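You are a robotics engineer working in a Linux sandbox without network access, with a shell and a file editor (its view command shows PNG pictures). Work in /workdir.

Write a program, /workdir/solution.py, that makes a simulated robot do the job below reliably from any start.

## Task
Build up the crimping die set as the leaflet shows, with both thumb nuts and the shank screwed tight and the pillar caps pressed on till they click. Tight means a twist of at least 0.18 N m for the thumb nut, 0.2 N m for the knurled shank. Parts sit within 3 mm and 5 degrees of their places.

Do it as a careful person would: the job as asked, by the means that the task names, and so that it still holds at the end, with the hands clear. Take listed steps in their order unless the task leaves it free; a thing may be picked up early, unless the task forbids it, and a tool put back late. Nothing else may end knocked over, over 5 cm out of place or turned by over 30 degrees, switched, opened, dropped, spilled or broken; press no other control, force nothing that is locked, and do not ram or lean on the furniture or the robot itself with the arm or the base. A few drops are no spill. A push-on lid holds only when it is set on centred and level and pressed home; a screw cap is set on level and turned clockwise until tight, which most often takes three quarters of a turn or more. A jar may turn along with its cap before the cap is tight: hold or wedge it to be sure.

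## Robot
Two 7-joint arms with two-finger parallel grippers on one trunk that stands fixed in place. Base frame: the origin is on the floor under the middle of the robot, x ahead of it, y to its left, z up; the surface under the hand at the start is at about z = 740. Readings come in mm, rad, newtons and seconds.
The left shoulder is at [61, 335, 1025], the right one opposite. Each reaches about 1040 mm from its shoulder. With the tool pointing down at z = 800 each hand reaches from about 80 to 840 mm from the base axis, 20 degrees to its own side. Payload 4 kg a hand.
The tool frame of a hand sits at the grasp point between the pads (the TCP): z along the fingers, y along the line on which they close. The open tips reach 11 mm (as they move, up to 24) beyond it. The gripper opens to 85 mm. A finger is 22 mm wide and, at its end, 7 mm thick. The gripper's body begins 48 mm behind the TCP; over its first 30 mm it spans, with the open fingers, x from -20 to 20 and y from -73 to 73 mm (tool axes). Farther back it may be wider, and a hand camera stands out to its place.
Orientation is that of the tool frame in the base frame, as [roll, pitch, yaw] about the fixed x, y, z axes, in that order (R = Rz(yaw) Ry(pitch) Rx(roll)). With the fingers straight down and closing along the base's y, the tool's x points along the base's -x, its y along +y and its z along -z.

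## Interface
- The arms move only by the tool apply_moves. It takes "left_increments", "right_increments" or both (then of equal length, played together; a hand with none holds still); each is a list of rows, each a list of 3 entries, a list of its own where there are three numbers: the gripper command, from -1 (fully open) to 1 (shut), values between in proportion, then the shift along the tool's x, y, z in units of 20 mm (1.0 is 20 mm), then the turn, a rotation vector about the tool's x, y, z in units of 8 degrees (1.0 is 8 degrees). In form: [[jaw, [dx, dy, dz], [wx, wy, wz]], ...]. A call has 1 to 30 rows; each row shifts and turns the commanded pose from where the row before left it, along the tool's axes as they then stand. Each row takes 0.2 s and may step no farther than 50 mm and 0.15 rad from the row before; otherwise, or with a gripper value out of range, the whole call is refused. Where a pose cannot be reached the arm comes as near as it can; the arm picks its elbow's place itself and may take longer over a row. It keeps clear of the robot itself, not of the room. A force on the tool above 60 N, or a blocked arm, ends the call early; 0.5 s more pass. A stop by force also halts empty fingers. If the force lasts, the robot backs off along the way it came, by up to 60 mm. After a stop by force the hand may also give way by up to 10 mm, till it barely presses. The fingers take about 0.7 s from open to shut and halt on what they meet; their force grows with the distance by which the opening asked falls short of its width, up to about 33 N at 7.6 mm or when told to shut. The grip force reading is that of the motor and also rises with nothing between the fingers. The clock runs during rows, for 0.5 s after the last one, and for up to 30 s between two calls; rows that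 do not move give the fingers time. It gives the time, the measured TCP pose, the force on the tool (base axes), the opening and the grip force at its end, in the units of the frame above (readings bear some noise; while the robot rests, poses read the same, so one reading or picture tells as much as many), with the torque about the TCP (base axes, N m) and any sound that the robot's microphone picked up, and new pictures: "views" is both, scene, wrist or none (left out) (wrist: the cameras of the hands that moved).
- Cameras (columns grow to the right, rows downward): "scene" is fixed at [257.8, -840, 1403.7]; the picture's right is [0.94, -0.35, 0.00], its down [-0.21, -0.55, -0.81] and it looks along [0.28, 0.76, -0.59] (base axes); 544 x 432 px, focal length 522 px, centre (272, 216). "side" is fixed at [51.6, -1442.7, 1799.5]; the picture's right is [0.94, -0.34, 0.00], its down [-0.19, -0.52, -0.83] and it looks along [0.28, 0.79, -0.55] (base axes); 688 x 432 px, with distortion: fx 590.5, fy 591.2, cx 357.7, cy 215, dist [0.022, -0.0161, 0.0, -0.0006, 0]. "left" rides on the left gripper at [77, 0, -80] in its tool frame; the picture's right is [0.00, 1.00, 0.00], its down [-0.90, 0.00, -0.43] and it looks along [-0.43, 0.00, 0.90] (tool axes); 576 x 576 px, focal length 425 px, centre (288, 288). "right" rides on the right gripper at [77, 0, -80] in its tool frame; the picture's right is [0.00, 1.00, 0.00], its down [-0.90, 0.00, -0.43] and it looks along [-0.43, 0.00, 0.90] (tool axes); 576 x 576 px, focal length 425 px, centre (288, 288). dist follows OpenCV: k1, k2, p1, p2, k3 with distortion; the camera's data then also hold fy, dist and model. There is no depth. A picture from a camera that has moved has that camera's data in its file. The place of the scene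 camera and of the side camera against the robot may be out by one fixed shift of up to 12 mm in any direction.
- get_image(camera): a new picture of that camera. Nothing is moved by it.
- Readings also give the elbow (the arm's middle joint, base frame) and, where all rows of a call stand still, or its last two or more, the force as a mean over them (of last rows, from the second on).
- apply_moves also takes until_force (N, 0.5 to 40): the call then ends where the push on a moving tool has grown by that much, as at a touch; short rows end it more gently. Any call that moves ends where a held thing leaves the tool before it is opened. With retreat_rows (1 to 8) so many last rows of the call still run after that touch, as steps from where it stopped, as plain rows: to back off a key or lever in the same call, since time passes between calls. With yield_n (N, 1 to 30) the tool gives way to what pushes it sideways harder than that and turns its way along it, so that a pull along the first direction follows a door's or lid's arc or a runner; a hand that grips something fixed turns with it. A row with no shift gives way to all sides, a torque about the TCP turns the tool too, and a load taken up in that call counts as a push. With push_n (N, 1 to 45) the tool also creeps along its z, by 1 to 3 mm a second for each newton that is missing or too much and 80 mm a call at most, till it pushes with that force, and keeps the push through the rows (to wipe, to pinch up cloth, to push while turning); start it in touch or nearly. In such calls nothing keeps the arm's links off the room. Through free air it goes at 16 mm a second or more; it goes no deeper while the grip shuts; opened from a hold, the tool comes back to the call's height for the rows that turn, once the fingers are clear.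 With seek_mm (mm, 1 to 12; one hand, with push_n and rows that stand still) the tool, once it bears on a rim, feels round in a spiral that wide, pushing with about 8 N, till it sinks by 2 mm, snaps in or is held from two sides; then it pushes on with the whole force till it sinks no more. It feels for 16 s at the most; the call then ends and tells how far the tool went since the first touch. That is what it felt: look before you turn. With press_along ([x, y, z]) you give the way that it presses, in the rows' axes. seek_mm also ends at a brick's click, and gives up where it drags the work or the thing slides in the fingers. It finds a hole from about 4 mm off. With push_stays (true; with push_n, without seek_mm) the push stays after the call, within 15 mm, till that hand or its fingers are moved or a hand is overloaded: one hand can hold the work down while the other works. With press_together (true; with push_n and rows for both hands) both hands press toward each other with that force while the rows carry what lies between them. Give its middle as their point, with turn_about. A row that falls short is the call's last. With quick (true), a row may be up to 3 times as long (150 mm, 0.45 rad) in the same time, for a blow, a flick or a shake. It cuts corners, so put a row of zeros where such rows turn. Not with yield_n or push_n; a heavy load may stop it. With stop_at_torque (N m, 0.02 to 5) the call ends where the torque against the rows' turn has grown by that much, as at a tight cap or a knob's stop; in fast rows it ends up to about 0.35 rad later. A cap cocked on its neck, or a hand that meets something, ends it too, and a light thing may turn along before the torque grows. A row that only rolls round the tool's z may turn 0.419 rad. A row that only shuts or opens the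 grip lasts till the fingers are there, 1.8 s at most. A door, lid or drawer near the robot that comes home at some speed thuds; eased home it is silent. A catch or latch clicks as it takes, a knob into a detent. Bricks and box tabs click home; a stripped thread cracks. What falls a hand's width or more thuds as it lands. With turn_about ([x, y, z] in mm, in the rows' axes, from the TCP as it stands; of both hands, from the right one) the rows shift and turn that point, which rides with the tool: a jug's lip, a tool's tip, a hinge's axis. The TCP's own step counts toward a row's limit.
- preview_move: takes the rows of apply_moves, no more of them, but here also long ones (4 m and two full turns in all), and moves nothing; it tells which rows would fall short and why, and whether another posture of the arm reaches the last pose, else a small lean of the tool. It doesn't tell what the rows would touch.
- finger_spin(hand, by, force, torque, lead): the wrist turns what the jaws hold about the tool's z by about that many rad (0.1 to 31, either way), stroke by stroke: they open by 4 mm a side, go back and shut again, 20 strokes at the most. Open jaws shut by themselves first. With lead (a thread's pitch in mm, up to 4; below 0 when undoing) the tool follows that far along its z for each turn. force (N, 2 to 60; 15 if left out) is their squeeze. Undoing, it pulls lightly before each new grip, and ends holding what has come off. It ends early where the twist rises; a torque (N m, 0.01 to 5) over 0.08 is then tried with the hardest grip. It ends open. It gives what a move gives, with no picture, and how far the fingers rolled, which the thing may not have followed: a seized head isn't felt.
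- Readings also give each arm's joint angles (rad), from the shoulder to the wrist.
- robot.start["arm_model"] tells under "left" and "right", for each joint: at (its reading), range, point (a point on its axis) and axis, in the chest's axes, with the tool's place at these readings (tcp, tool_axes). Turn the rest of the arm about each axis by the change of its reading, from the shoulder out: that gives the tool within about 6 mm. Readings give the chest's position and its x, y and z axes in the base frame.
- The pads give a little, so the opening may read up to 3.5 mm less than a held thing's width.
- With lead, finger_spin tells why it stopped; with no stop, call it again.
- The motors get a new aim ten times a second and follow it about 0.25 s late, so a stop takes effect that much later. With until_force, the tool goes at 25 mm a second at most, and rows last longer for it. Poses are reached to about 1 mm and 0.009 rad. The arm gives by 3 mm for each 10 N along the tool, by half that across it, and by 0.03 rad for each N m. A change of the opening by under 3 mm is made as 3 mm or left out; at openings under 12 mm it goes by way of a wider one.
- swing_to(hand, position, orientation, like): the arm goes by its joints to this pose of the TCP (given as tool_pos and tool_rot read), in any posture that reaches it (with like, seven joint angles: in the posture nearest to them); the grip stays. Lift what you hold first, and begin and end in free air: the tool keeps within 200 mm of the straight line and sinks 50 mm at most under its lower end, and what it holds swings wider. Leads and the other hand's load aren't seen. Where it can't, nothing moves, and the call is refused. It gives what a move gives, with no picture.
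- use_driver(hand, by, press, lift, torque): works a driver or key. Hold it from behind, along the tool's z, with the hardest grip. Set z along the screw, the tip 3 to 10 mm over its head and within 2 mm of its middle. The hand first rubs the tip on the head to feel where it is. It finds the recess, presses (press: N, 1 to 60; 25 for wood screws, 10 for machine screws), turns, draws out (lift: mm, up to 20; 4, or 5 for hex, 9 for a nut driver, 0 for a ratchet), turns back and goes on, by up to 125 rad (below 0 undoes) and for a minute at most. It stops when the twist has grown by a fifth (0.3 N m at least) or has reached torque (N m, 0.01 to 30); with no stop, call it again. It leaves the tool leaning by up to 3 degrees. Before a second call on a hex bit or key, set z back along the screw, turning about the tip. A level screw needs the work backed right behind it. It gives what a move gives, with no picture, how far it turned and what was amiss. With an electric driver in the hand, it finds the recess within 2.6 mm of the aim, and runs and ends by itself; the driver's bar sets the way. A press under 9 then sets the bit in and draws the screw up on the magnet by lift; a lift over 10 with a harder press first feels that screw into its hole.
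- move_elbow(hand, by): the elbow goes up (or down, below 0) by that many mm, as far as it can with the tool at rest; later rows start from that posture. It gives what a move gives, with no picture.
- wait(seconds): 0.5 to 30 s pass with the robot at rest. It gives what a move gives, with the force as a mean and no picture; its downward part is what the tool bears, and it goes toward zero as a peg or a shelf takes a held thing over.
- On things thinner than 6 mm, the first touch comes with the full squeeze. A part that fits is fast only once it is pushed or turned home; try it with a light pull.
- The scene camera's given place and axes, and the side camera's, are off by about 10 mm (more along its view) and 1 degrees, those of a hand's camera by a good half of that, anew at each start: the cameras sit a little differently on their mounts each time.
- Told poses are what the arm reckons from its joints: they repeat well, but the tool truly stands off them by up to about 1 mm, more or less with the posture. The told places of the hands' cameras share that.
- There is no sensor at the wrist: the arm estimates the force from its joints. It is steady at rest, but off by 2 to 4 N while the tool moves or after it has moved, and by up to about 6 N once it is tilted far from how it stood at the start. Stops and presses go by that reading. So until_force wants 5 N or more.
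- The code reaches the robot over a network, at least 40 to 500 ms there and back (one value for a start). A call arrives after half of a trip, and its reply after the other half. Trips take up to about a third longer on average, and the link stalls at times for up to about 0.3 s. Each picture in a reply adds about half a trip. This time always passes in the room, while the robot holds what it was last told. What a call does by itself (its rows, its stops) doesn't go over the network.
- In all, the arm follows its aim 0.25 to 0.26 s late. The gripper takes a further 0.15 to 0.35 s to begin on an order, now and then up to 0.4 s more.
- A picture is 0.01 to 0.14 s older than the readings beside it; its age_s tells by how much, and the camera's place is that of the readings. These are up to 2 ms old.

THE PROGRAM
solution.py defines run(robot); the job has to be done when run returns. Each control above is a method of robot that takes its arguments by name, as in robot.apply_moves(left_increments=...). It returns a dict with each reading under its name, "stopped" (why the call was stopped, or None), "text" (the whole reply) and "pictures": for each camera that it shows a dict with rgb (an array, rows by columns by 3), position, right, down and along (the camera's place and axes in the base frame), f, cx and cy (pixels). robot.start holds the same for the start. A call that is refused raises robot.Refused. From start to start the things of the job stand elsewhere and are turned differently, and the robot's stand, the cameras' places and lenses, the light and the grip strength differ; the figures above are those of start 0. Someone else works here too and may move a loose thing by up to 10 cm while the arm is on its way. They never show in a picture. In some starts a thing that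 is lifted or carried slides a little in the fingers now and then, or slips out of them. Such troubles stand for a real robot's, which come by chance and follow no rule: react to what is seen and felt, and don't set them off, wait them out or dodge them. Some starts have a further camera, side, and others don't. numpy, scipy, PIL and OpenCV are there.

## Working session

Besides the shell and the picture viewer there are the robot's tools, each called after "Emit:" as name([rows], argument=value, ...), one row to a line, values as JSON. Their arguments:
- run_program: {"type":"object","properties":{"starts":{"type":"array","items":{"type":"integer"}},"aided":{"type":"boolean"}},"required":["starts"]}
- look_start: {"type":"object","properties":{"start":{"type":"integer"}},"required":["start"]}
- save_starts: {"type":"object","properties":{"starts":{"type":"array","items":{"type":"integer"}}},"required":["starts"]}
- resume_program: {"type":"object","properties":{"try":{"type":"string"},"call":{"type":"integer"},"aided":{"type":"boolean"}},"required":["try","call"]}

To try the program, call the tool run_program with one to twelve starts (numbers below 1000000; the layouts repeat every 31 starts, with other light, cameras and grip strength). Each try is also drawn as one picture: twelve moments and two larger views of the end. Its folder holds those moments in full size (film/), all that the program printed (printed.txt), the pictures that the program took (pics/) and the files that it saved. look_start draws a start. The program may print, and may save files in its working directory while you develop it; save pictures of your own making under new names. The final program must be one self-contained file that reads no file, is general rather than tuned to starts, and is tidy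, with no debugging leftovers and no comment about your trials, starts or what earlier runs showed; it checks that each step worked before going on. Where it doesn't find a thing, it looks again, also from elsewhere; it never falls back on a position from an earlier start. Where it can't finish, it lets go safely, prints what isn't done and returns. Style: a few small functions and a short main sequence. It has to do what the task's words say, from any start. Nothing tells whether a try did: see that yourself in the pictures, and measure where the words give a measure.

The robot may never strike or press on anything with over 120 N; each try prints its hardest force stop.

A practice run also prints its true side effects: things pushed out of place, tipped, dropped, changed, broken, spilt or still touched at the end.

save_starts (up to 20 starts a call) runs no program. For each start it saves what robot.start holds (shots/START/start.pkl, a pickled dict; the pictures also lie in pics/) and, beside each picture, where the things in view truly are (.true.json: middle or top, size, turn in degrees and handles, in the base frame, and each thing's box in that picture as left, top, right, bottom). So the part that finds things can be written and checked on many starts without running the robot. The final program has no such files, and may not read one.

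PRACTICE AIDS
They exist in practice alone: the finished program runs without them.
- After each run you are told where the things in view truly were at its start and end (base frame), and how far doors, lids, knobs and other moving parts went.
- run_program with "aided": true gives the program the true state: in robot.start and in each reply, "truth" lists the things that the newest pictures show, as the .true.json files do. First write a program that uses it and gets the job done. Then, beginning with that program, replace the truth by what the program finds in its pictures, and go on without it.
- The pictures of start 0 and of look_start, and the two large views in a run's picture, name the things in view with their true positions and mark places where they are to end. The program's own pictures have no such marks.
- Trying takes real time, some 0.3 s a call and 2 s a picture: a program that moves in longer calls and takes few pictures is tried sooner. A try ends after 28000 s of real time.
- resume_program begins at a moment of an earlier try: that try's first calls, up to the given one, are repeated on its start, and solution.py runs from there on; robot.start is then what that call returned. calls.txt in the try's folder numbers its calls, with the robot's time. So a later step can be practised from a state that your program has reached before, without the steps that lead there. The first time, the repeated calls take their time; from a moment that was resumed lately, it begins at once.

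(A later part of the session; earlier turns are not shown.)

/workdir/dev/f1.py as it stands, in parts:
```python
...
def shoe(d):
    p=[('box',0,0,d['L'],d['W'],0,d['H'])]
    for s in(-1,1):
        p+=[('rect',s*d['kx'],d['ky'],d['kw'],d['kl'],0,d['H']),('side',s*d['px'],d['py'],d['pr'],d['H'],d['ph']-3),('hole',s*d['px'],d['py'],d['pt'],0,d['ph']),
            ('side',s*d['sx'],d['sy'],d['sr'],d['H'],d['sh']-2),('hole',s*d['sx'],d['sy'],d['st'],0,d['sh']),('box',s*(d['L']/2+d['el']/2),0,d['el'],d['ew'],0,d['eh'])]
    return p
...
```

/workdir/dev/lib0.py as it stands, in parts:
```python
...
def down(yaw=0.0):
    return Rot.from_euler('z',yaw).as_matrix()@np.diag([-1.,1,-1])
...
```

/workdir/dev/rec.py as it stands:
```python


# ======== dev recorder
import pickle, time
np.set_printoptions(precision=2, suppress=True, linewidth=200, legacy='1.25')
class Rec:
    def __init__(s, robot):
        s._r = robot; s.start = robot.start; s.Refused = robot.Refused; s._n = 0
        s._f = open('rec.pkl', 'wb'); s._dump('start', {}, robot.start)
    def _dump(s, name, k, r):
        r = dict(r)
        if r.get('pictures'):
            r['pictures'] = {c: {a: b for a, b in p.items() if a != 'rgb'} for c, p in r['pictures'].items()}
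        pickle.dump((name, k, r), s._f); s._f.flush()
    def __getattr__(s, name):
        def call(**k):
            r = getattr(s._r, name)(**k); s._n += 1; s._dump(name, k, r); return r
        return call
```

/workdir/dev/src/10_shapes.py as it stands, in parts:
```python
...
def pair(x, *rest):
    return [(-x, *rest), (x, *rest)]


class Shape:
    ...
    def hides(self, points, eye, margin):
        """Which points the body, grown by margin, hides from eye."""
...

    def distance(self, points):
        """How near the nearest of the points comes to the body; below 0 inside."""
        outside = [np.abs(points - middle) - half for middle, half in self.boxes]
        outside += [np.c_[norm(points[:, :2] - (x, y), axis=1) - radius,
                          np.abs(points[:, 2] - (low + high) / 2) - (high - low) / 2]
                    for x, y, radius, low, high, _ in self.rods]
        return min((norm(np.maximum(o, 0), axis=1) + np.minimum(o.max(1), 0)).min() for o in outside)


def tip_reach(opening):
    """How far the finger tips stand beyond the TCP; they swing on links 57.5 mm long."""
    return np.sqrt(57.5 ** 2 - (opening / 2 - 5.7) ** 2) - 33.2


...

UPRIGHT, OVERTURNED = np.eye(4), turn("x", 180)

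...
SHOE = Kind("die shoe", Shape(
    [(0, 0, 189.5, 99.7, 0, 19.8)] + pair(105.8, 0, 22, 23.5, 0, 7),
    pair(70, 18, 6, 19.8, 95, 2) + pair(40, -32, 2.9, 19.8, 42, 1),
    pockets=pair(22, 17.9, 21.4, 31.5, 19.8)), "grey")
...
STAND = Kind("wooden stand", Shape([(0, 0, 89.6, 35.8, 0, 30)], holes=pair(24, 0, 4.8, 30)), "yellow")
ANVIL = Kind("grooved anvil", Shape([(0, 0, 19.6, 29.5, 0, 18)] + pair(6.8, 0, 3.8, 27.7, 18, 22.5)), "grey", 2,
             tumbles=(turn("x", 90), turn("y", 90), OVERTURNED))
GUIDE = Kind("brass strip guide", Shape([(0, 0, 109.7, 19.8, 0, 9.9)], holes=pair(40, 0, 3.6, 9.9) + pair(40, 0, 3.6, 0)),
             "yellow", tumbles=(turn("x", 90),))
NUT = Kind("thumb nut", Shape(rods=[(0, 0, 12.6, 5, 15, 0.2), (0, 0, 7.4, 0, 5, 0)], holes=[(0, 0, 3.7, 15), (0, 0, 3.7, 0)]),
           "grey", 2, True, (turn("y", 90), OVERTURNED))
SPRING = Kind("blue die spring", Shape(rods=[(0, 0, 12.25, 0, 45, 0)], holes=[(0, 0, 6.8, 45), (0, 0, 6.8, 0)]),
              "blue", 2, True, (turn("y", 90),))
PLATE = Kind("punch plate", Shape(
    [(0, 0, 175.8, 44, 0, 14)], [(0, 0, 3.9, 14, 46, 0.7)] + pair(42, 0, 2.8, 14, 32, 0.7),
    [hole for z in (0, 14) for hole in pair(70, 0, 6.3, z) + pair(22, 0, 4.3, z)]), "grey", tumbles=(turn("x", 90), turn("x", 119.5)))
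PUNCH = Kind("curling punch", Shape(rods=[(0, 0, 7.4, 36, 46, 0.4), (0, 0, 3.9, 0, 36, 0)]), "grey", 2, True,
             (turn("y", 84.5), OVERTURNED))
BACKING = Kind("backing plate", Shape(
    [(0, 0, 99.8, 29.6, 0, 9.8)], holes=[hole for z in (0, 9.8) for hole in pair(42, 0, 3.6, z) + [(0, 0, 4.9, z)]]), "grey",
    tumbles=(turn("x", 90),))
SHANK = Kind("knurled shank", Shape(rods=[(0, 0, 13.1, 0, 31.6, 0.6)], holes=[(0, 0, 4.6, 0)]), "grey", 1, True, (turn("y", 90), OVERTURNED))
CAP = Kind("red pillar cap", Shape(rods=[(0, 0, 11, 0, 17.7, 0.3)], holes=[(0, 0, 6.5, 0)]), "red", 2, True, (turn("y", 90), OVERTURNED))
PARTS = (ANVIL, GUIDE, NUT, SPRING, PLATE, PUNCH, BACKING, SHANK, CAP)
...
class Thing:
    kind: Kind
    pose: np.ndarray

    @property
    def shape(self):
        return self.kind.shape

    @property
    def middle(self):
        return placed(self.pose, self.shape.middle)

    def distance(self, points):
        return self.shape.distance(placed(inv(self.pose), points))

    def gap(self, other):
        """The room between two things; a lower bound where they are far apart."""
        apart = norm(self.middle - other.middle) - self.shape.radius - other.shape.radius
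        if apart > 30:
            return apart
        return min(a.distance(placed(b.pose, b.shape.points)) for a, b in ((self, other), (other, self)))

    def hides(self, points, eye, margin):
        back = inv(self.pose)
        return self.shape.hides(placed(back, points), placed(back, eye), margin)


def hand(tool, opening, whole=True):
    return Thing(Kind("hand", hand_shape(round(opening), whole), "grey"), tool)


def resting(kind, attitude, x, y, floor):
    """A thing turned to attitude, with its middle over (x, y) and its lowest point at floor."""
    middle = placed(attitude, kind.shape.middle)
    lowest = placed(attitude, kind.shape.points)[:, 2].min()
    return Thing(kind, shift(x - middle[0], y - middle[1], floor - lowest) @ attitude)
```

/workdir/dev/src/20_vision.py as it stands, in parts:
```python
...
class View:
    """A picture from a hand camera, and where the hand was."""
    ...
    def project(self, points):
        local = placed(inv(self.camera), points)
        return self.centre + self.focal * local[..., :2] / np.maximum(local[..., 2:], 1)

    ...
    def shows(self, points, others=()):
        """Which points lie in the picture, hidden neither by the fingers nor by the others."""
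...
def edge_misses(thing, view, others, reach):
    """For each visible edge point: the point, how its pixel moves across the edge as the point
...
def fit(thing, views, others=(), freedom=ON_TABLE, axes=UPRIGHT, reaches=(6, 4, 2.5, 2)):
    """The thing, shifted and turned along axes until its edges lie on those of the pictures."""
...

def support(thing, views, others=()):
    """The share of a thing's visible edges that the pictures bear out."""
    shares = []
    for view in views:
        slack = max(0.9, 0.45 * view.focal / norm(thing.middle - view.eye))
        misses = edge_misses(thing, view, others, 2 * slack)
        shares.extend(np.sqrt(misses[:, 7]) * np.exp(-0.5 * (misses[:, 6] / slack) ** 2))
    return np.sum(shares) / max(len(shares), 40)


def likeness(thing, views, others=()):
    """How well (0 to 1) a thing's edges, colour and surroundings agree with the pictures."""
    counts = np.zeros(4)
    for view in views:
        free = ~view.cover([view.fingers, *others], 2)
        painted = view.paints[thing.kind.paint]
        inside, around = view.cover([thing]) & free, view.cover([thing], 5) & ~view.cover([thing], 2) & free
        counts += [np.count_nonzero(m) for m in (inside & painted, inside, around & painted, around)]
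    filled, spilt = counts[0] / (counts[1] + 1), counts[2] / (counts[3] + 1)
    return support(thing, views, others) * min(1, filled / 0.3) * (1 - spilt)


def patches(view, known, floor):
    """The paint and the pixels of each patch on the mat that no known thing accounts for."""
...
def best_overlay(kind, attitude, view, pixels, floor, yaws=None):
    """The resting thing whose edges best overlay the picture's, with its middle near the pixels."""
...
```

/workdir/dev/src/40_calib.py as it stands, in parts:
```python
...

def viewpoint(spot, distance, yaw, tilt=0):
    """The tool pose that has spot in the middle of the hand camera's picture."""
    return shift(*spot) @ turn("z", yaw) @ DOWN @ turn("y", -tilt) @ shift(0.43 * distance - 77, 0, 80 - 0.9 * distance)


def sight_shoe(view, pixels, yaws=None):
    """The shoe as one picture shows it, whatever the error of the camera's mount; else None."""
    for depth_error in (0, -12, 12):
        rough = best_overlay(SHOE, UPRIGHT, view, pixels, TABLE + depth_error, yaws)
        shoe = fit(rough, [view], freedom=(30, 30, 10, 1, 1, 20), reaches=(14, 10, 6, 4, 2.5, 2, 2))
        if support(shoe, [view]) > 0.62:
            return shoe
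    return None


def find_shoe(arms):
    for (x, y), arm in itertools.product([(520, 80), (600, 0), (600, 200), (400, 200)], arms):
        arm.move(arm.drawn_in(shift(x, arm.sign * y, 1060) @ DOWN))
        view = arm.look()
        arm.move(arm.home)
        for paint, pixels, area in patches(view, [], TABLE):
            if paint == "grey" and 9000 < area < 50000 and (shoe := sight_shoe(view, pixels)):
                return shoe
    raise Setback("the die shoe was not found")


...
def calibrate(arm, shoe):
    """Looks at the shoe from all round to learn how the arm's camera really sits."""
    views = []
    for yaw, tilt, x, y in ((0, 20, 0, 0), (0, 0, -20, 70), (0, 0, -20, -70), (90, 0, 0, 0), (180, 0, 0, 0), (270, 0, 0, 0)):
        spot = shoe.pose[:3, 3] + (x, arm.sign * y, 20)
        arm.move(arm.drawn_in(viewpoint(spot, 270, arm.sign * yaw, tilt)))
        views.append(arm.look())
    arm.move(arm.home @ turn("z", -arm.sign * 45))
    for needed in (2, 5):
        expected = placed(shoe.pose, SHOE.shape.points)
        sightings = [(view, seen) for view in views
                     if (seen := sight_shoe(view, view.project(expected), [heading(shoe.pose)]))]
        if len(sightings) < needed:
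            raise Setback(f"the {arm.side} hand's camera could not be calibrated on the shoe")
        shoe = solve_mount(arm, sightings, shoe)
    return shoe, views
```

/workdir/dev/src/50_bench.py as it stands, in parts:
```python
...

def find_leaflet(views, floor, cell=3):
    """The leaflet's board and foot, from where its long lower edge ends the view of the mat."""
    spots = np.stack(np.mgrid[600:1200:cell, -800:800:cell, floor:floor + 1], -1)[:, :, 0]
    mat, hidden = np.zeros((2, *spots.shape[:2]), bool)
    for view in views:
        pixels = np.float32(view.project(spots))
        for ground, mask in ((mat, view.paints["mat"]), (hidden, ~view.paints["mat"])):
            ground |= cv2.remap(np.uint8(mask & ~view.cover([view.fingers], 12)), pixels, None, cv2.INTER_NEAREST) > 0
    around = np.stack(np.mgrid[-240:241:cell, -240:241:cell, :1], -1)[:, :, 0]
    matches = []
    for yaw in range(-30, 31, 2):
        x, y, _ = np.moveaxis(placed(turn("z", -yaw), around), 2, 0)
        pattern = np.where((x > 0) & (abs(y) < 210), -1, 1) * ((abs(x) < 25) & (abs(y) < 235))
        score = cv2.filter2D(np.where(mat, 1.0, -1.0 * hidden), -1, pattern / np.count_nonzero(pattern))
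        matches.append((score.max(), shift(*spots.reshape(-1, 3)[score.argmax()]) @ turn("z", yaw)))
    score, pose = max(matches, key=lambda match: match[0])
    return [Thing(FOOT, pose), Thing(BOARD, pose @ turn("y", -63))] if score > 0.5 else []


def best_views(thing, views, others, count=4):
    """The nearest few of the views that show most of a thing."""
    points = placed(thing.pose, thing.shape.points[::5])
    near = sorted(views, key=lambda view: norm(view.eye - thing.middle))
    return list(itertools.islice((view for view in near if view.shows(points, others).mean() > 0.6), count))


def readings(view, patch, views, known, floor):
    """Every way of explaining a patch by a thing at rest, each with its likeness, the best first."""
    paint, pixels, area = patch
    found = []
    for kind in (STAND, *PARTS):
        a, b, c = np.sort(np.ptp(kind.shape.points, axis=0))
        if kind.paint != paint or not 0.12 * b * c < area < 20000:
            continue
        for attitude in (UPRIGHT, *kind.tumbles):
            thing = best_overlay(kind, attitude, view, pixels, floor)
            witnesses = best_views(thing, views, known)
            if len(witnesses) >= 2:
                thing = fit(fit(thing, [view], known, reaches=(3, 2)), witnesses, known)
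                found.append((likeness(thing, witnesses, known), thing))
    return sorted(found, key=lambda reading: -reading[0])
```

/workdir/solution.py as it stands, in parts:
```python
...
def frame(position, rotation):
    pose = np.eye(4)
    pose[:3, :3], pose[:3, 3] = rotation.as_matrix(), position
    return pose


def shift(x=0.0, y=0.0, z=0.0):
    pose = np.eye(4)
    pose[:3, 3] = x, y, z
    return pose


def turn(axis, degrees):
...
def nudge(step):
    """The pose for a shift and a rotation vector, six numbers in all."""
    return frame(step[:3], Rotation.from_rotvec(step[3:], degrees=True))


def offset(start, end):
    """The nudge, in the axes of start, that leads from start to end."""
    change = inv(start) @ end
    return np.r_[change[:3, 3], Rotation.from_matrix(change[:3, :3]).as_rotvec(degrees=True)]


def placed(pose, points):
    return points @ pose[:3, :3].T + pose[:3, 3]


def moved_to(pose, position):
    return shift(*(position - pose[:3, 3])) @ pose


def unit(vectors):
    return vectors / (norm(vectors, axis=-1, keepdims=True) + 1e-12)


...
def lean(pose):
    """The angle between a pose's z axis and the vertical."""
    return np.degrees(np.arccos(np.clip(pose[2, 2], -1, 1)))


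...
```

```bash
cd /workdir/dev; python3 - <<'E'
def sub(f,a,b,n=1):
    s=open(f).read();assert a in s,(f,a);open(f,'w').write(s.replace(a,b,n))
f='src/10_shapes.py'
sub(f,'''(turn("y", 84.5), OVERTURNED))''','''(turn("y", 84.5),))''')
sub(f,'''UPRIGHT, OVERTURNED = np.eye(4), turn("x", 180)''','''UPRIGHT, LYING, OVERTURNED = np.eye(4), turn("y", 90), turn("y", 180)''')
sub(f,'''tumbles=(turn("x", 90), turn("y", 90), OVERTURNED))''','''tumbles=(LYING, LYING @ turn("z", 90), OVERTURNED))''')
sub(f,'''(turn("y", 90),''','''(LYING,''',9)
sub(f,'''    def distance(self, points):
        return self.shape''','''    @property
    def points(self):
        return placed(self.pose, self.shape.points)

    @property
    def bottom(self):
        return self.points[:, 2].min()

    def distance(self, points):
        return self.shape''')
sub(f,'''min(a.distance(placed(b.pose, b.shape.points)) for a, b in ((self, other), (other, self)))''','''min(self.distance(other.points), other.distance(self.points))''')
sub(f,'''

def hand(tool''','''
    def twins(self):
        """The thing in each of the poses in which it looks the same."""
        return [Thing(self.kind, self.pose @ turn("z", a)) for a in range(0, 360, 15 if self.kind.round else 180)]


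def hand(tool''')
f='src/20_vision.py'
s=open(f).read();a=s.index('def support(');b=s.index('def likeness(')
s=s[:a]+'''def edge_matches(thing, views, others):
    """How well (0 to 1) the pictures bear out each visible edge point."""
    matches = []
    for view in views:
        slack = max(0.9, 0.45 * view.focal / norm(thing.middle - view.eye))
        misses = edge_misses(thing, view, others, 2 * slack)
        matches.extend(np.sqrt(misses[:, 7]) * np.exp(-0.5 * (misses[:, 6] / slack) ** 2))
    return np.array(matches)


def support(thing, views, others=()):
    """The share of a thing's visible edges that the pictures bear out."""
    matches = edge_matches(thing, views, others)
    return matches.sum() / max(len(matches), 40)


def evidence(thing, views, others=()):
    """The edge points that the pictures bear out, less those that they do not."""
    return (edge_matches(thing, views, others) - 0.45).sum()


'''+s[b:]
open(f,'w').write(s)
f='src/40_calib.py'
sub(f,'''        arm.move(arm.drawn_in(shift(x, arm.sign * y, 1060) @ DOWN))
        view = arm.look()
        arm.move(arm.home)
''','''        arm.fly(arm.path(arm.aim, shift(x, arm.sign * y, HIGH) @ DOWN))
        view = arm.look()
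        arm.park()
''')
sub(f,'''        arm.move(arm.drawn_in(viewpoint(spot, 270, arm.sign * yaw, tilt)))''','''        arm.fly(arm.path(arm.aim, viewpoint(spot, arm.sign * yaw, tilt)))''')
sub(f,'''    arm.move(arm.home @ turn("z", -arm.sign * 45))
''','''    arm.park()
''')
sub(f,'''def viewpoint(spot, distance, yaw, tilt=0):''','''def viewpoint(spot, yaw, tilt=0, distance=270):''')
sub(f,'''        expected = placed(shoe.pose, SHOE.shape.points)
''','')
sub(f,'view.project(expected)','view.project(shoe.points)')
sub(f,'return shoe, views','return shoe')
E
cat > src/30_arm.py <<'E'
# ---------------------------------------------------------------- the arms

DOWN = turn("y", 180)                   # fingers down, the camera on the robot's side
WIDE, SHUT = 85.0, 0.0
HIGH = 1060.0                           # the hands rest and look round at this height
WRIST, ARM_SPAN = 309.5, (255, 727)     # from the TCP to the wrist, and from there to the shoulder
REST_POSTURE = (0, 10, 0, 95, 0, 75, 100)


class Setback(Exception):
    """Something did not work out; what comes next has to start with a fresh look."""


def glide(start, end, step=30.0, about=0.0):
    """Evenly spaced poses after start up to end, turning about the vertical by roughly about."""
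    _, _, z, w = Rotation.from_matrix(end[:3, :3] @ start[:3, :3].T).as_quat(canonical=True)
    yaw = about + (np.degrees(2 * np.arctan2(z, w)) - about + 180) % 360 - 180
    tilt, way = offset(turn("z", yaw) @ start, end) * (0, 0, 0, 1, 1, 1), (end - start)[:3, 3]
    count = int(max(norm(way) / step, (abs(yaw) + norm(tilt)) / 8)) + 1
    return [moved_to(turn("z", s * yaw) @ start @ nudge(s * tilt), start[:3, 3] + s * way)
            for s in np.arange(1, count + 1) / count]


class Arm:
    def __init__(self, robot, side):
        self.robot, self.side, self.sign = robot, side, 1 if side == "left" else -1
        self.reply, self.sounds = robot.start, ""
        joints = robot.start["arm_model"][side]["point"]
        self.shoulder = np.add(robot.start["chest position"], [*joints[0][:2], joints[1][2]])
        self.aim, self.jaws = self.pose, WIDE       # what the arm and the gripper were last told
        self.mount_error = np.eye(4)
        self.rest = shift(420, self.sign * 400, HIGH) @ turn("z", self.sign * 90) @ DOWN

    def reading(self, name):
        return self.reply[f"{self.side}_{name}"]

    @property
    def pose(self):
        return frame(self.reading("tool_pos"), Rotation.from_euler("xyz", self.reading("tool_rot")))

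    @property
    def opening(self):
        return self.reading("width")

    def stretch(self, pose):
        """From the shoulder to the wrist."""
        return pose[:3, 3] - WRIST * pose[:3, 2] - self.shoulder

    def twist(self, pose):
        """Roughly how far the wrist is rolled from the middle of its range, which is half a turn each way."""
        x, y, _ = self.stretch(pose)
        return np.degrees(np.arctan2(-pose[0, 1], pose[1, 1]) - np.arctan2(y, x)) % 360 - 180

    def reaches(self, pose):
        return ARM_SPAN[0] < norm(self.stretch(pose)) < ARM_SPAN[1] and abs(self.twist(pose)) < 160

    def drawn_in(self, pose):
        """The pose, shifted level and rolled by as little as brings it within reach."""
        *level, rise = self.stretch(pose)
        least, most = np.sqrt(np.maximum(np.square(ARM_SPAN) - rise ** 2, 0))
        pose = shift(*(np.clip(norm(level), least, most) - norm(level)) * unit(np.array(level))) @ pose
        return pose @ turn("z", self.twist(pose) - np.clip(self.twist(pose), -165, 165))

    def path(self, start, end):
        """The straightest way between two poses that the arm's reach and the wrist's range allow."""
        end = self.drawn_in(end)
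        return [self.drawn_in(pose) for pose in glide(start, end, about=self.twist(end) - self.twist(start))]

    def rows(self, poses):
        """The rows through the poses, rounded as the robot rounds them, and the pose they lead to."""
        jaw, aim, rows = float(np.clip(1 - 2 * self.jaws / WIDE, -1, 1)), self.aim, []
        for pose in poses:
            way, roll = np.split(offset(aim, pose), 2)
            way, roll = way.round(1), roll.round(2)
            aim = aim @ nudge(np.r_[way, roll])
            rows.append([jaw, (way / 20).tolist(), (roll / 8).tolist()])
        return {f"{self.side}_increments": rows}, aim

    def can_follow(self, legs):
        """Whether the robot says that the arm can go through each of the lists of poses in turn."""
        rows, _ = self.rows([part[-1] for leg in legs for part in np.array_split(leg, 30 // len(legs)) if len(part)])
        try:
            return "fall short" not in self.robot.preview_move(**rows)["text"]
        except self.robot.Refused:
            return False

    def follow(self, poses, **options):
        """Moves through the poses; tells why the arm stopped early, or None."""
        poses = [pose for start, end in zip([self.aim, *poses], poses) for pose in glide(start, end, 45)]
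        for first in range(0, len(poses), 30):
            rows, aim = self.rows(poses[first:first + 30])
            self.reply = self.robot.apply_moves(**rows, **options)
            self.sounds += self.reply.get("heard", "")
            self.aim = self.pose if self.reply["stopped"] or "push_n" in options else aim
            if self.reply["stopped"]:
                break
        return self.reply["stopped"]

    def fly(self, poses):
        """Moves through free air, and checks that the hand arrives."""
        stopped = self.follow([*poses, poses[-1]])
        miss = norm(offset(self.aim, self.pose))
        if miss > 2.5:
            self.aim = self.pose
        if stopped or miss > 8:
            raise Setback(stopped or f"the {self.side} hand fell short")

    def lower(self, depth, force=7, step=2.5):
        """Goes straight down by depth or until it feels the force; tells whether it was stopped."""
        above = self.aim
        stopped = self.follow(glide(above, shift(z=-depth) @ above, step), until_force=force)
        if stopped and "row's line" in stopped:
            self.aim = shift(z=self.pose[2, 3] - above[2, 3]) @ above
        return bool(stopped)

    def push_down(self, force, **options):
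        self.follow([self.aim] * 25, push_n=force, press_along=(-self.aim[2, :3]).tolist(), **options)

    def grip(self, opening):
        self.jaws = opening
        self.follow([self.aim])

    def look(self):
        self.follow([self.aim])
        return View(self, self.robot.get_image(camera=self.side)["pictures"][self.side])

    def park(self):
        """Swings, from above the work, to the resting place and into an easy posture."""
        self.reply = self.robot.swing_to(
            hand=self.side, position=self.rest[:3, 3].tolist(), like=np.radians(REST_POSTURE).tolist(),
            orientation=Rotation.from_matrix(self.rest[:3, :3]).as_euler("xyz").tolist())
        self.aim = self.pose


E
python3 - <<'E'
s=open('/workdir/dev/src/50_bench.py').read()
s=s[:s.index('def best_views')]+'''def best_views(thing, views, others, count=4):
    """The nearest few of the views that show most of a thing."""
    points = thing.points[::5]
    near = sorted(views, key=lambda view: norm(view.eye - thing.middle))
    return list(itertools.islice((view for view in near if view.shows(points, others).mean() > 0.6), count))


def identify(kinds, view, pixels, views, known, floor):
    """The resting thing that explains a patch of one picture best in all pictures, or None."""
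    best, most = None, 0
    for kind in kinds:
        for attitude in (UPRIGHT, *kind.tumbles):
            thing = best_overlay(kind, attitude, view, pixels, floor)
            if witnesses := best_views(thing, views, known):
                thing = fit(fit(thing, [view], known, reaches=(3, 2)), witnesses, known)
                score = evidence(thing, witnesses, known)
                if score > most and likeness(thing, witnesses, known) > 0.47:
                    best, most = thing, score
    return best


class Bench:
    """What is known of the work place, and the ways through it."""

    def __init__(self, arms):
        self.arms, self.shoe = arms, find_shoe(arms)
        for arm in arms:
            self.shoe = calibrate(arm, self.shoe)
        self.floor = self.shoe.pose[2, 3]
        self.leaflet, self.built, self.loose = [], [], []

    def things(self, but=None):
        return [thing for thing in (self.shoe, *self.built, *self.loose, *self.leaflet) if thing is not but]

    def missing(self):
        return [kind for kind in (STAND, *PARTS) if sum(thing.kind is kind for thing in self.things()) < kind.count]

    def raised(self, tool, load=None):
        """The pose, raised until the hand and its load (given in the tool frame) clear the die set."""
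        bottom = min(hand(tool, SHUT).bottom, Thing(load.kind, tool @ load.pose).bottom if load else np.inf)
        top = max(thing.points[:, 2].max() for thing in (self.shoe, *self.built))
        return shift(z=max(0, top + 15 - bottom)) @ tool

    def route(self, arm, start, end, load=None):
        """Three legs: straight up, across (bowing round the leaflet if need be), and straight down."""
        direct = [self.raised(pose, load) for pose in arm.path(self.raised(start, load), self.raised(end, load))]
        for bow in (0, 60, 120, 180):
            across = [shift(x=-bow * np.sin(angle)) @ pose for angle, pose in zip(np.linspace(np.pi, 0, len(direct)), direct)]
            if all(hand(pose, WIDE).gap(thing) > 8 for pose in across[::2] for thing in self.leaflet):
                break
        legs = glide(start, self.raised(start, load), 20), across, glide(across[-1], end, 20)
        return [[arm.drawn_in(pose) for pose in leg] for leg in legs]

    def travel(self, arm, end, load=None):
        for other in self.arms:
            if other is not arm:
                self.withdraw(other)
        arm.fly(sum(self.route(arm, arm.aim, end, load), []))

    def withdraw(self, arm):
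        if norm(offset(arm.rest, arm.aim)) > 10:
            arm.follow(sum(self.route(arm, arm.aim, arm.rest), []))
            arm.park()

    def looks(self, arm, poses):
        """Pictures from those of the poses that are clear of the leaflet."""
        views = []
        for pose in map(arm.drawn_in, poses):
            if all(hand(pose, WIDE).gap(thing) > 15 for thing in self.leaflet):
                self.travel(arm, self.raised(pose))
                arm.jaws = WIDE
                views.append(arm.look())
        return views

    def close_looks(self, spot):
        arm = min(self.arms, key=lambda arm: norm(arm.shoulder - spot))
        return self.looks(arm, [viewpoint(spot, arm.sign * yaw) for yaw in (20, 80, 140, 280)])

    def take_stock(self, views):
        """Adds the loose things that the pictures show and that are not known yet."""
        for view in views:
            for paint, pixels, area in patches(view, self.things(), self.floor):
                kinds = [kind for kind in (STAND, *PARTS)
                         if kind.paint == paint and 0.1 * kind.shape.radius ** 2 < area < 20000]
                thing = identify(kinds, view, pixels, views, self.things(), self.floor)
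                if thing and all(thing.gap(other) > -2 for other in self.things()):
                    self.loose.append(thing)

    def survey(self):
        """Finds all loose things afresh, from more sides while some are missing."""
        former, self.loose, views = self.loose, [], []
        for yaw in (0, 70, 270):
            for arm in self.arms:
                views += self.looks(arm, [shift(x, arm.sign * y, HIGH) @ turn("z", arm.sign * (yaw + y / 12)) @ DOWN
                                          for x, y in LOOKOUTS])
            self.leaflet = self.leaflet or find_leaflet(views, self.floor)
            self.take_stock(views)
            for thing in self.loose[:]:
                moved = former and all(norm(thing.middle - other.middle) > 3 for other in former)
                others = self.things(but=thing)
                if moved or lean(thing.pose) > 5 or likeness(thing, best_views(thing, views, others), others) < 0.6:
                    self.loose.remove(thing)
                    self.take_stock(self.close_looks(thing.middle))
            if not self.missing():
                break
        for arm in self.arms:
            self.withdraw(arm)


'''
s=s.replace('def find_leaflet','LOOKOUTS = ((350, 400), (520, 420), (690, 400), (690, 120), (520, 120), (350, 120))\n\n\ndef find_leaflet',1)
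open('/workdir/dev/src/50_bench.py','w').write(s)
E
cat > src/60_plan.py <<'E'
# ---------------------------------------------------------------- planning

@dataclass
class Step:
    kind: Kind
    places: list            # in the shoe's frame
    grip: float             # the height on the part at which the pads bear
    lead_in: float          # how far above its place the part meets what guides it
    sunk: float = 0.0       # how deep it sits in what surrounds it
    proud: float = 0.0      # how far above its place it rests until it is screwed or pressed down
    torque: float = 0.0     # N m, for a part that is screwed


LEAFLET = (
    Step(ANVIL, pair(22, 18, 12), grip=15, lead_in=8, sunk=8),
    Step(GUIDE, [(0, -32, 20)], grip=7, lead_in=22),
    Step(NUT, pair(40, -32, 30), grip=13, lead_in=12, proud=6, torque=0.18),
    Step(SPRING, pair(70, 18, 20), grip=34, lead_in=75),
    Step(PLATE, [(0, 18, 65)], grip=10, lead_in=30),
    Step(PUNCH, pair(22, 18, 43), grip=43, lead_in=36, sunk=36),
    Step(BACKING, [(0, 18, 89)], grip=7, lead_in=22),
    Step(SHANK, [(0, 18, 99)], grip=20, lead_in=12, proud=7.5, torque=0.2),
    Step(CAP, pair(70, 18, 83), grip=13, lead_in=12, proud=1.2),
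)


@dataclass
class Move:
    """One carry of a part."""
    arm: Arm
    hold: np.ndarray        # the tool in the part's frame
    start: Thing
    end: Thing
    fits: bool              # whether it ends on the die set; else on the table
    spare: float            # how much wider than the part the jaws open to take it

    @property
    def load(self):
        return Thing(self.start.kind, inv(self.hold))

    @property
    def width(self):
        return width_between_pads(self.start.kind, self.hold)


def width_between_pads(kind, hold):
    return np.ptp(kind.shape.points @ hold[:3, 1])


def deepest_hold(step, axes, stands):
    """The hold along axes that has the grip point deepest between the pads while the finger tips stay
    off the ground at each stand (a pose of the part, and how deep it is sunk there); else None."""
    bites = itertools.product(np.arange(8, 1.9, -0.5), sorted(range(-9, 10), key=abs))
    for depth, aside in sorted(bites, key=lambda bite: -min(bite[0], 11 - abs(bite[1]))):
        tips = shift(z=step.grip) @ axes if axes[2, 2] < 0.3 else shift(z=2 * step.kind.shape.middle[2] - step.grip) @ axes
        tips = tips @ shift(aside, 0, depth)
        if all(placed(pose @ tips, np.array(pair(11, 0, 0)))[:, 2].min() > Thing(step.kind, pose).bottom + sunk + 1.8
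               for pose, sunk in stands):
            return tips @ shift(z=-tip_reach(width_between_pads(step.kind, axes)))
    return None


def awkwardness(bench, arm, thing, hold, opening, others):
    """How awkward it is to have the hand at a thing; infinite where it cannot be done."""
    tool = thing.pose @ hold
    if not arm.reaches(tool) or not arm.reaches(bench.raised(tool, Thing(thing.kind, inv(hold)))):
        return np.inf
    near = [other for other in others if other.distance(tool[None, :3, 3]) < 250]
    if hand(tool, opening).bottom < bench.floor + 1 or any(hand(tool, opening).gap(other) < 1 for other in near):
        return np.inf
    room = min([12] + [hand(shift(z=6) @ tool, opening).gap(other) for other in near])
    eye = placed(tool, np.array([77, 0, -80]))
    hidden = sum(other.hides(thing.points[::4] + (0, 0, 10), eye, 3).mean() for other in near)
    strain = abs(arm.twist(tool)) / 150 + max(0, norm(arm.stretch(tool)) - 670) / 30
    return 20 / max(room, 0.5) + 5 * hidden + strain


def easiest(bench, arm, things, hold, opening, others):
    return min(((awkwardness(bench, arm, thing, hold, opening, others), thing) for thing in things), key=lambda x: x[0])


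def possible_moves(bench, step, part, ends, fits, slant):
    """The moves, each after its cost, that bring a part to one of the ends with the hand slanted so far."""
    others, between = bench.things(but=part), (lean(part.pose) + lean(ends[0].pose)) / 2
    tilts = {round(a * between + b * slant) for a in (1, -1) for b in (1, -1)}
    for sideways, tilt in itertools.product((0,) if part.kind.round else (0, 90), tilts):
        axes = turn("z", sideways) @ DOWN @ turn("y", tilt)
        starts, stops = ([thing for thing in things if (thing.pose @ axes)[2, 2] < -0.5 and abs((thing.pose @ axes)[2, 1]) < 0.2]
                         for things in (part.twins(), ends))
        width = width_between_pads(part.kind, axes)
        if not starts or not stops or width > WIDE - 15:
            continue
        hold = deepest_hold(step, axes, [(starts[0].pose, 0), (stops[0].pose, step.sunk * fits)])
        for arm in bench.arms if hold is not None else ():
            setting, end = easiest(bench, arm, stops, hold, width + 8, others)
            for spare in (14, 7) if setting < np.inf else ():
                taking, start = easiest(bench, arm, starts, hold, width + spare, others)
                if taking < np.inf:
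                    yield setting + taking + 28 / spare, part, Move(arm, hold, start, end, fits, spare)


def plan_move(bench, step, parts, ends, fits):
    """The part and the easiest move that the robot can make from one of the parts to one of the ends, or None."""
    waiting = []
    for slant in (0, 10, 20, 30, 40):
        waiting += [(cost + slant / 4, *rest) for part in parts
                    for cost, *rest in possible_moves(bench, step, part, ends, fits, slant)]
        waiting.sort(key=lambda option: option[0])
        while waiting and (waiting[0][0] < 14 + slant / 3 or slant == 40):
            _, part, move = waiting.pop(0)
            take, leave = move.start.pose @ move.hold, move.end.pose @ move.hold
            if move.arm.can_follow(bench.route(move.arm, move.arm.aim, take) + bench.route(move.arm, take, leave, move.load)):
                return part, move
    return None


def free_spots(bench, part):
    """Spots on the table that both arms reach with ease, the roomiest first."""
    def room(spot):
        return min(130, *(thing.distance(np.array([[*spot, bench.floor]])) for thing in bench.things(but=part)))

    spots = itertools.product(range(380, 541, 40), range(-160, 161, 40))
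    return sorted(spots, key=lambda spot: norm(np.subtract(spot, (480, 0))) / 10 - room(spot))


def next_move(bench, step, goal):
    """A move that fits a part, or else one that leaves it on the table more upright or within easier reach."""
    parts = sorted((thing for thing in bench.loose if thing.kind is step.kind), key=lambda part: lean(part.pose))
    if plan := plan_move(bench, step, [part for part in parts if lean(part.pose) < 10], goal.twins(), True):
        return plan
    for part in parts:
        attitudes = [a for a in (UPRIGHT, *part.kind.tumbles) if -100 < lean(a) - lean(part.pose) < 10]
        for attitude, spot in itertools.product(attitudes, free_spots(bench, part)[:9:3]):
            yaws = (90, 270) if 45 < lean(attitude) < 135 else range(0, 360, 30)
            ends = [resting(part.kind, turn("z", yaw) @ attitude @ turn("z", half), *spot, bench.floor)
                    for yaw in yaws for half in (0, 180)]
            if plan := plan_move(bench, step, [part], ends, False):
                return plan
    raise Setback(f"no {step.kind.name} " + ("can be taken where it lies" if parts else "was found"))


E
cat > src/70_work.py <<'E'
# ---------------------------------------------------------------- handling

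CLOSE_UP = (10, 6, 4, 2.5, 2)       # how far, in pixels, the passes of a fit look in a picture from near by
THREAD_TURNS = 6


def sighted(bench, arm, thing):
    """A loose thing under the hand, exactly where a new picture shows it."""
    view = arm.look()
    seen = fit(thing, [view], bench.things(), reaches=CLOSE_UP)
    if likeness(seen, [view], bench.things()) < 0.3:
        raise Setback(f"the {thing.kind.name} is not where it was expected")
    return seen


def place_seen(bench, view, goal, load=()):
    """The goal's pose by this picture of the punch plate, or of the shoe while the plate is not on."""
    base = next((thing for thing in bench.built if thing.kind is PLATE), bench.shoe)
    others = [*bench.things(but=base), *load]
    seen = fit(base, [view], others, freedom=(2, 2, 0.01, 0.01, 0.01, 1), reaches=CLOSE_UP)
    if support(seen, [view], others) < 0.4:
        raise Setback(f"the {base.kind.name} is not where it was expected")
    return seen.pose @ inv(base.pose) @ goal.pose


def check_hold(bench, move):
    """Looks at the held part, and corrects the hold if it has slid or turned between the pads."""
    view, kind, others = move.arm.look(), move.start.kind, bench.things()
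    if abs(move.arm.opening - move.width) > 4:
        raise Setback(f"the {kind.name} is not in the fingers")
    pads = view.tool @ shift(z=tip_reach(move.width) - 6)
    expected = Thing(kind, view.tool @ inv(move.hold))
    slid = max((fit(Thing(kind, pads @ shift(x, 0, z) @ turn("y", pitch) @ inv(pads) @ expected.pose), [view], others,
                    (5, 0.5, 5, 0.3, 5, 0.3), view.tool, CLOSE_UP)
                for x, z, pitch in itertools.product((0, -4, 4), (0, -4, 4), (0, -8, 8))),
               key=lambda thing: evidence(thing, [view], others))
    note("hold", offset(pads, slid.pose @ inv(expected.pose) @ pads), support(expected, [view], others), support(slid, [view], others))
    if support(slid, [view], others) > support(expected, [view], others) + 0.2:
        move.hold = inv(slid.pose) @ view.tool
    return view


def take(bench, move):
    arm = move.arm
    arm.grip(move.width + move.spare)
    bench.travel(arm, shift(z=45) @ move.start.pose @ move.hold)
    move.start = sighted(bench, arm, move.start)
    arm.fly([shift(z=45) @ move.start.pose @ move.hold])
    if arm.lower(45, force=9, step=5):
        raise Setback(f"the fingers met something on their way to the {move.start.kind.name}")
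    arm.grip(SHUT)
    if abs(arm.opening - move.width) > 4:
        raise Setback(f"the fingers did not close on the {move.start.kind.name}")
    move.start = sighted(bench, arm, move.start)
    move.hold = inv(move.start.pose) @ arm.pose


def let_go(move):
    move.arm.grip(move.width + 8)
    move.arm.follow(glide(move.arm.aim, shift(z=10) @ move.arm.pose, 45))


def set_down(bench, move, end):
    """Stands the held part on the table."""
    bench.travel(move.arm, shift(z=20) @ end.pose @ move.hold, move.load)
    check_hold(bench, move)
    move.arm.fly([shift(z=8) @ end.pose @ move.hold])
    move.arm.lower(10, step=1.5)
    let_go(move)
    move.arm.fly([shift(z=30) @ move.arm.aim])
    bench.loose.append(sighted(bench, move.arm, end))


def seat(bench, step, move):
    """Lowers the held part into its place, feeling for the way in if it catches."""
    arm = move.arm

    def height():
        return (arm.pose @ inv(move.hold))[2, 3] - move.end.pose[2, 3] - step.proud

    bench.travel(arm, shift(z=step.lead_in + 14) @ move.end.pose @ move.hold, move.load)
    for _ in range(3):
        for clearance in (5, 3):
            view = check_hold(bench, move)
            place = place_seen(bench, view, move.end, [Thing(step.kind, view.tool @ inv(move.hold))])
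            above = shift(z=step.lead_in + clearance) @ place @ move.hold
            arm.fly([above])
        arm.lower(step.lead_in - step.proud + 6)
        note("lowered", height(), offset(place, arm.pose @ inv(move.hold)), arm.reading("force"))
        if height() > 2:
            arm.push_down(9, seek_mm=4)
            note("sought", height(), offset(place, arm.pose @ inv(move.hold)), arm.reply["stopped"])
        check_hold(bench, move)
        if abs(height()) < 2.5:
            return let_go(move)
        arm.fly(glide(arm.aim, shift(z=6) @ above, 10))
    raise Setback(f"the {step.kind.name} would not go into its place")


def runs_of(angles):
    """The angles, five degrees apart, in unbroken runs."""
    return np.split(angles, np.flatnonzero(np.diff(angles) > 5) + 1)


def plan_strokes(bench, step, goal):
    """The arm, the hold and the run of angles that give long strokes with little slant."""
    options = []
    for arm, tilt in itertools.product(bench.arms, (0, 8, -8, 16, -16)):
        hold = deepest_hold(step, DOWN @ turn("y", tilt), [(goal.pose, 0)])
        opening = width_between_pads(goal.kind, hold) + 8
        free = [angle for angle in range(0, 360, 5)
                if arm.reaches(bench.raised(tool := goal.pose @ turn("z", angle) @ hold))
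                and all(hand(tool, opening).gap(other) > 2.5 for other in bench.things())]
        run = max(runs_of(np.array(free + [angle + 360 for angle in free])), key=len)[:37]
        options.append((min(len(run), 20) - abs(tilt) / 2 - norm(arm.stretch(goal.pose @ hold)) / 100, arm, hold, run))
    for _, arm, hold, run in sorted(options, key=lambda option: -option[0]):
        poses = [goal.pose @ turn("z", angle) @ hold for angle in run]
        if len(run) > 8 and arm.can_follow(bench.route(arm, arm.aim, poses[0]) + [poses]):
            return arm, hold, run
    raise Setback(f"there is no room to turn the {goal.kind.name}")


def screw_down(bench, step, goal):
    """Turns the part clockwise, stroke by stroke, until two strokes running have met the torque asked for."""
    arm, hold, run = plan_strokes(bench, step, goal)
    width, sweep = width_between_pads(goal.kind, hold), run[-1] - run[0]
    arm.grip(width + 7)
    bench.travel(arm, shift(z=35) @ goal.pose @ turn("z", run.mean()) @ hold)
    place = place_seen(bench, arm.look(), goal, [goal])

    def tool(angle, turned):
        return place @ shift(z=step.proud * max(0, 1 - turned / 360 / THREAD_TURNS)) @ turn("z", angle) @ hold

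    arm.fly([shift(z=25) @ tool(run[-1], 0)])
    if arm.lower(25, force=9, step=5):
        raise Setback(f"the fingers met something on their way to the {goal.kind.name}")
    idle, tight_strokes = [], 0
    for turned in range(0, 360 * (THREAD_TURNS + 4), sweep):
        arm.follow(glide(arm.aim, tool(run[-1], turned), about=sweep if turned else 0))
        arm.grip(SHUT)
        if abs(arm.opening - width) > 4:
            raise Setback(f"the fingers did not close on the {goal.kind.name}")
        twists = []
        near_end = turned + sweep > 360 * (THREAD_TURNS - 0.3)
        for angles in np.array_split(np.linspace(0, sweep, 25)[1:], 12 if near_end else 1):
            arm.follow([tool(run[-1] - angle, turned + angle) for angle in angles])
            twists.append(arm.reading("torque")[2])
        arm.grip(width + 7)
        idle += [arm.reading("torque")[2]] + ([] if near_end else twists)
        if near_end: note("stroke", turned / 360, np.array(twists), np.mean(idle), np.mean(sorted(twists)[-4:]) - np.mean(idle))
        tight = near_end and np.mean(sorted(twists)[-4:]) - np.mean(idle) > step.torque
        tight_strokes = tight_strokes + 1 if tight else 0
        if tight_strokes == 2:
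            return arm
    raise Setback(f"the {goal.kind.name} would not come tight")


def press_on(bench, goal):
    """Presses a cap with the shut finger tips, harder and harder, until it clicks."""
    def clicked():
        return any(sound in arm.sounds for arm in bench.arms for sound in ("snap", "click"))

    options = []
    for arm, tilt in itertools.product(bench.arms, (0, 10, -10, 20, -20)):
        hold = shift(z=2 * goal.shape.middle[2]) @ DOWN @ turn("y", tilt) @ shift(11 * np.sign(tilt), 0, -tip_reach(SHUT))
        cost, twin = easiest(bench, arm, goal.twins(), hold, SHUT, bench.things())
        options.append((cost + abs(tilt), arm, twin, hold))
    cost, arm, twin, hold = min(options, key=lambda option: option[0])
    if cost == np.inf:
        raise Setback(f"there is no room to press the {goal.kind.name}")
    bench.travel(arm, shift(z=20) @ twin.pose @ hold)
    place = place_seen(bench, arm.look(), twin, [goal])
    arm.grip(SHUT)
    arm.fly([shift(z=5) @ place @ hold])
    for force in (20, 30, 40):
        if not clicked():
            arm.lower(8 + force, force)
            note("press", force, offset(place @ hold, arm.pose), arm.reply["stopped"], arm.sounds)
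    if not clicked():
        arm.push_down(45)
    arm.follow([shift(z=20) @ arm.aim])
    if not clicked():
        raise Setback(f"the {goal.kind.name} did not click")
    arm.grip(35)
    return arm


def confirm(bench, arm, goal):
    """Checks in a picture that the part sits in its place."""
    arm.fly([shift(z=20) @ arm.aim])
    view = arm.look()
    place = place_seen(bench, view, goal, [goal])
    seen = fit(Thing(goal.kind, place), [view], bench.things(), (0.5, 0.5, 3, 0.5, 0.5, 3), reaches=CLOSE_UP)
    miss = offset(place, seen.pose)
    note("confirm", miss, support(seen, [view], bench.things()))
    if support(seen, [view], bench.things()) < 0.35 or norm(miss[:3]) > 3 or norm(miss[3:]) > 5:
        raise Setback(f"the {goal.kind.name} does not sit in its place")


def fetch(bench, step, goal):
    """Brings a loose part to its place, by way of the table where one move will not do."""
    for _ in range(5):
        for arm in bench.arms:
            bench.withdraw(arm)
            arm.sounds = ""
        part, move = next_move(bench, step, goal)
        bench.loose.remove(part)
        try:
            take(bench, move)
            if move.fits:
                seat(bench, step, move)
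                return move.arm
            set_down(bench, move, move.end)
        except Setback:
            if move.arm.jaws == SHUT and abs(move.arm.opening - move.width) < 4 and move.arm.pose[2, 3] > (move.start.pose @ move.hold)[2, 3] + 5:
                set_down(bench, move, move.start)
            let_go(move)
            raise
    raise Setback(f"the {step.kind.name} could not be brought within reach of its place")


def persist(bench, tries, action, *arguments):
    """Does the action, and after a setback looks round and does it again."""
    for _ in range(tries - 1):
        try:
            return action(bench, *arguments)
        except Setback as setback:
            print(f"{setback}; looking again")
            bench.survey()
    return action(bench, *arguments)


def install(bench, step, place):
    goal = Thing(step.kind, bench.shoe.pose @ shift(*place))
    arm = persist(bench, 7, fetch, step, goal)
    if step.torque:
        arm = persist(bench, 2, screw_down, step, goal)
    elif step.kind is CAP:
        arm = persist(bench, 2, press_on, goal)
    confirm(bench, arm, goal)
    bench.built.append(goal)


def run(robot):
    arms = [Arm(robot, "right"), Arm(robot, "left")]
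    to_do = [(step, place) for step in LEAFLET for place in step.places]
    try:
        for arm in arms:
            arm.park()
        bench = Bench(arms)
        bench.survey()
        while to_do:
            install(bench, *to_do[0])
            to_do.pop(0)
        for arm in arms:
            bench.withdraw(arm)
        print("The die set is built.")
    except (Setback, robot.Refused) as setback:
        print(f"Stopped: {setback}. Not done: {', '.join(step.kind.name for step, _ in to_do)}.")
E
cat > dbg.py <<'E'

import builtins
LOG=open('log.txt','w');_R=[None]
def note(*a): builtins.print(f'[{_R[0]._n if _R[0] else 0}]',*[round(float(x),2) if isinstance(x,float) else x for x in a],file=LOG,flush=True)
def print(*a): note('PRINT',*a);builtins.print(f'[{_R[0]._n}]',str(a[0])[:110])
def brief(t): return f"{t.kind.name.split()[-1] if 'plate' not in t.kind.name else t.kind.name[:4]+'P'}{t.middle.round().astype(int).tolist()}"+(f'L{lean(t.pose):.0f}' if lean(t.pose)>3 else '')
def _wrap(owner,name,after):
    f=owner[name] if isinstance(owner,dict) else getattr(owner,name)
    def g(*a,**k):
        t=time.process_time();r=f(*a,**k);after(r,time.process_time()-t,*a);return r
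    if isinstance(owner,dict): owner[name]=g
    else: setattr(owner,name,g)
G=run.__globals__
def _save(b): pickle.dump(dict(n=_R[0]._n,mount={a.side:a.mount_error for a in b.arms},aim={a.side:(a.aim,a.jaws) for a in b.arms},**{k:[(t.kind.name,t.pose) for t in v] for k,v in dict(shoe=[b.shoe],built=b.built,loose=b.loose,leaflet=b.leaflet).items()}),open('states.pkl','ab'))
def _sv(r,t,b):
    note('SURVEY',round(t),'s',' '.join(map(brief,b.loose)),'missing',[k.name for k in b.missing()]);pickle.dump({a.side:(a.mount_error,b.shoe.pose) for a in b.arms},open('cal.pkl','wb'));_save(b)
_wrap(Bench,'survey',_sv)
_wrap(Bench,'close_looks',lambda r,t,b,s:note('close looks',s,len(r)))
_wrap(G,'calibrate',lambda r,t,a,s:note('cal',a.side,offset(np.eye(4),a.mount_error),offset(np.eye(4),r.pose)[[0,1,2,5]]))
def _nm(r,t,b,step,goal):
    p,m=r;_save(b);note('== MOVE',brief(p),'->',brief(m.end),'FIT' if m.fits else 'STAGE',m.arm.side,'tilt',round(180-lean(m.hold)),'twist',round(m.arm.twist(m.start.pose@m.hold)),round(m.arm.twist(m.end.pose@m.hold)),'spare',m.spare,'cpu',round(t))
_wrap(G,'next_move',_nm)
_wrap(G,'plan_strokes',lambda r,t,*a:note('strokes',r[0].side,'tilt',round(180-lean(r[1])),'sweep',r[2][-1]-r[2][0],'cpu',round(t)))
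_wrap(Arm,'can_follow',lambda r,t,*a:r or note('preview no'))
_L=[0]
_wrap(G,'likeness',lambda r,t,*a:_L.__setitem__(0,r))
_wrap(G,'sighted',lambda r,t,b,a,th:note('sighted',offset(th.pose,r.pose)[[0,1,5]],_L[0],'w',a.opening,a.reading('grip_force')))
_run=run
def run(robot):
    _R[0]=Rec(robot);_run(_R[0])
E
cat > mk.sh <<'E'
cd /workdir/dev; cat src/*.py rec.py dbg.py $@ > ../solution.py; python3 -m py_compile ../solution.py
E
sh mk.sh
```

```text
(no output)
```

Emit:
run_program(starts=[4,18])

```text
start 4: the program ran to its end; ended at 2413 s after 1087 calls; force stops 0; side effects: none; picture: runs/016_start4/film.png
truly, at the start (base frame, mm): brass strip guide middle [412.0, 235.0, 745.0], turned -18.0 degrees; punch plate middle [742.0, -34.0, 763.0], turned -65.0 degrees; backing plate middle [786.0, -282.0, 745.0], turned 37.0 degrees; grooved anvil middle [553.0, 214.0, 751.0], turned -79.0 degrees; blue die spring middle [513.0, 271.0, 762.0], turned -7.0 degrees; curling punch middle [561.0, -89.0, 763.0], turned 178.0 degrees; grooved anvil middle [713.0, 325.0, 751.0], turned 102.0 degrees; blue die spring middle [524.0, 323.0, 762.0], turned 32.0 degrees; curling punch middle [612.0, -124.0, 763.0], turned -111.0 degrees; thumb nut middle [720.0, 107.0, 747.0], turned 24.0 degrees; red pillar cap middle [462.0, -61.0, 749.0], turned -103.0 degrees; thumb nut middle [731.0, 380.0, 747.0], turned 19.0 degrees; red pillar cap middle [672.0, -314.0, 749.0], turned 48.0 degrees; knurled shank middle [428.0, 92.0, 756.0], turned 87.0 degrees
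truly, at the end (base frame, mm): brass strip guide middle [586.0, 50.0, 765.0], turned -90.0 degrees; punch plate middle [635.0, 51.0, 828.0], turned -90.0 degrees; backing plate middle [634.0, 50.0, 834.0], turned 89.0 degrees; grooved anvil middle [635.0, 72.0, 763.0], turned -90.0 degrees; blue die spring middle [636.0, -20.0, 782.0], turned -39.0 degrees; curling punch middle [635.0, 72.0, 806.0], turned -32.0 degrees; grooved anvil middle [635.0, 27.0, 763.0], turned -90.0 degrees; blue die spring middle [636.0, 120.0, 782.0], turned -13.0 degrees; curling punch middle [635.0, 28.0, 806.0], turned 159.0 degrees; thumb nut middle [585.0, 10.0, 777.0], turned -39.0 degrees; red pillar cap middle [635.0, 120.0, 832.0], turned -149.0 degrees; thumb nut middle [585.0, 90.0, 777.0], turned -4.0 degrees; red pillar cap middle [635.0, -20.0, 832.0], turned 150.0 degrees; knurled shank middle [635.0, 51.0, 855.0], turned 55.0 degrees
[204] the left hand fell short; looking again
[988] the red pillar cap would not go into its place; looking again
[1087] The die set is built.

start 18: the program ran to its end; ended at 1820 s after 861 calls; force stops 0; side effects: none; picture: runs/016_start18/film.png
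truly, at the start (base frame, mm): brass strip guide middle [471.0, 300.0, 745.0], turned 31.0 degrees; punch plate middle [557.0, 22.0, 763.0], turned -32.0 degrees; backing plate middle [717.0, -183.0, 745.0], turned -122.0 degrees; grooved anvil middle [618.0, 137.0, 751.0], turned -106.0 degrees; blue die spring middle [604.0, 208.0, 762.0], turned 61.0 degrees; curling punch middle [790.0, -420.0, 763.0], turned 8.0 degrees; grooved anvil middle [729.0, 452.0, 751.0], turned 11.0 degrees; blue die spring middle [809.0, 122.0, 762.0], turned 20.0 degrees; curling punch middle [819.0, -36.0, 763.0], turned -32.0 degrees; thumb nut middle [578.0, 369.0, 747.0], turned 126.0 degrees; red pillar cap middle [590.0, -213.0, 749.0], turned -145.0 degrees; thumb nut middle [662.0, 187.0, 747.0], turned -40.0 degrees; red pillar cap middle [726.0, -324.0, 749.0], turned 5.0 degrees; knurled shank middle [730.0, 201.0, 756.0], turned -80.0 degrees
truly, at the end (base frame, mm): brass strip guide middle [684.0, 50.0, 765.0], turned -90.0 degrees; punch plate middle [735.0, 50.0, 828.0], turned -90.0 degrees; backing plate middle [736.0, 51.0, 834.0], turned -90.0 degrees; grooved anvil middle [736.0, 28.0, 763.0], turned -90.0 degrees; blue die spring middle [736.0, 121.0, 782.0], turned 52.0 degrees; curling punch middle [735.0, 29.0, 806.0], turned 83.0 degrees; grooved anvil middle [735.0, 72.0, 763.0], turned -90.0 degrees; blue die spring middle [736.0, -20.0, 782.0], turned -8.0 degrees; curling punch middle [736.0, 72.0, 806.0], turned -92.0 degrees; thumb nut middle [685.0, 90.0, 777.0], turned 96.0 degrees; red pillar cap middle [735.0, 120.0, 832.0], turned 170.0 degrees; thumb nut middle [685.0, 10.0, 777.0], turned -81.0 degrees; red pillar cap middle [735.0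, -20.0, 832.0], turned 94.0 degrees; knurled shank middle [735.0, 50.0, 855.0], turned -86.0 degrees
[861] The die set is built.
```

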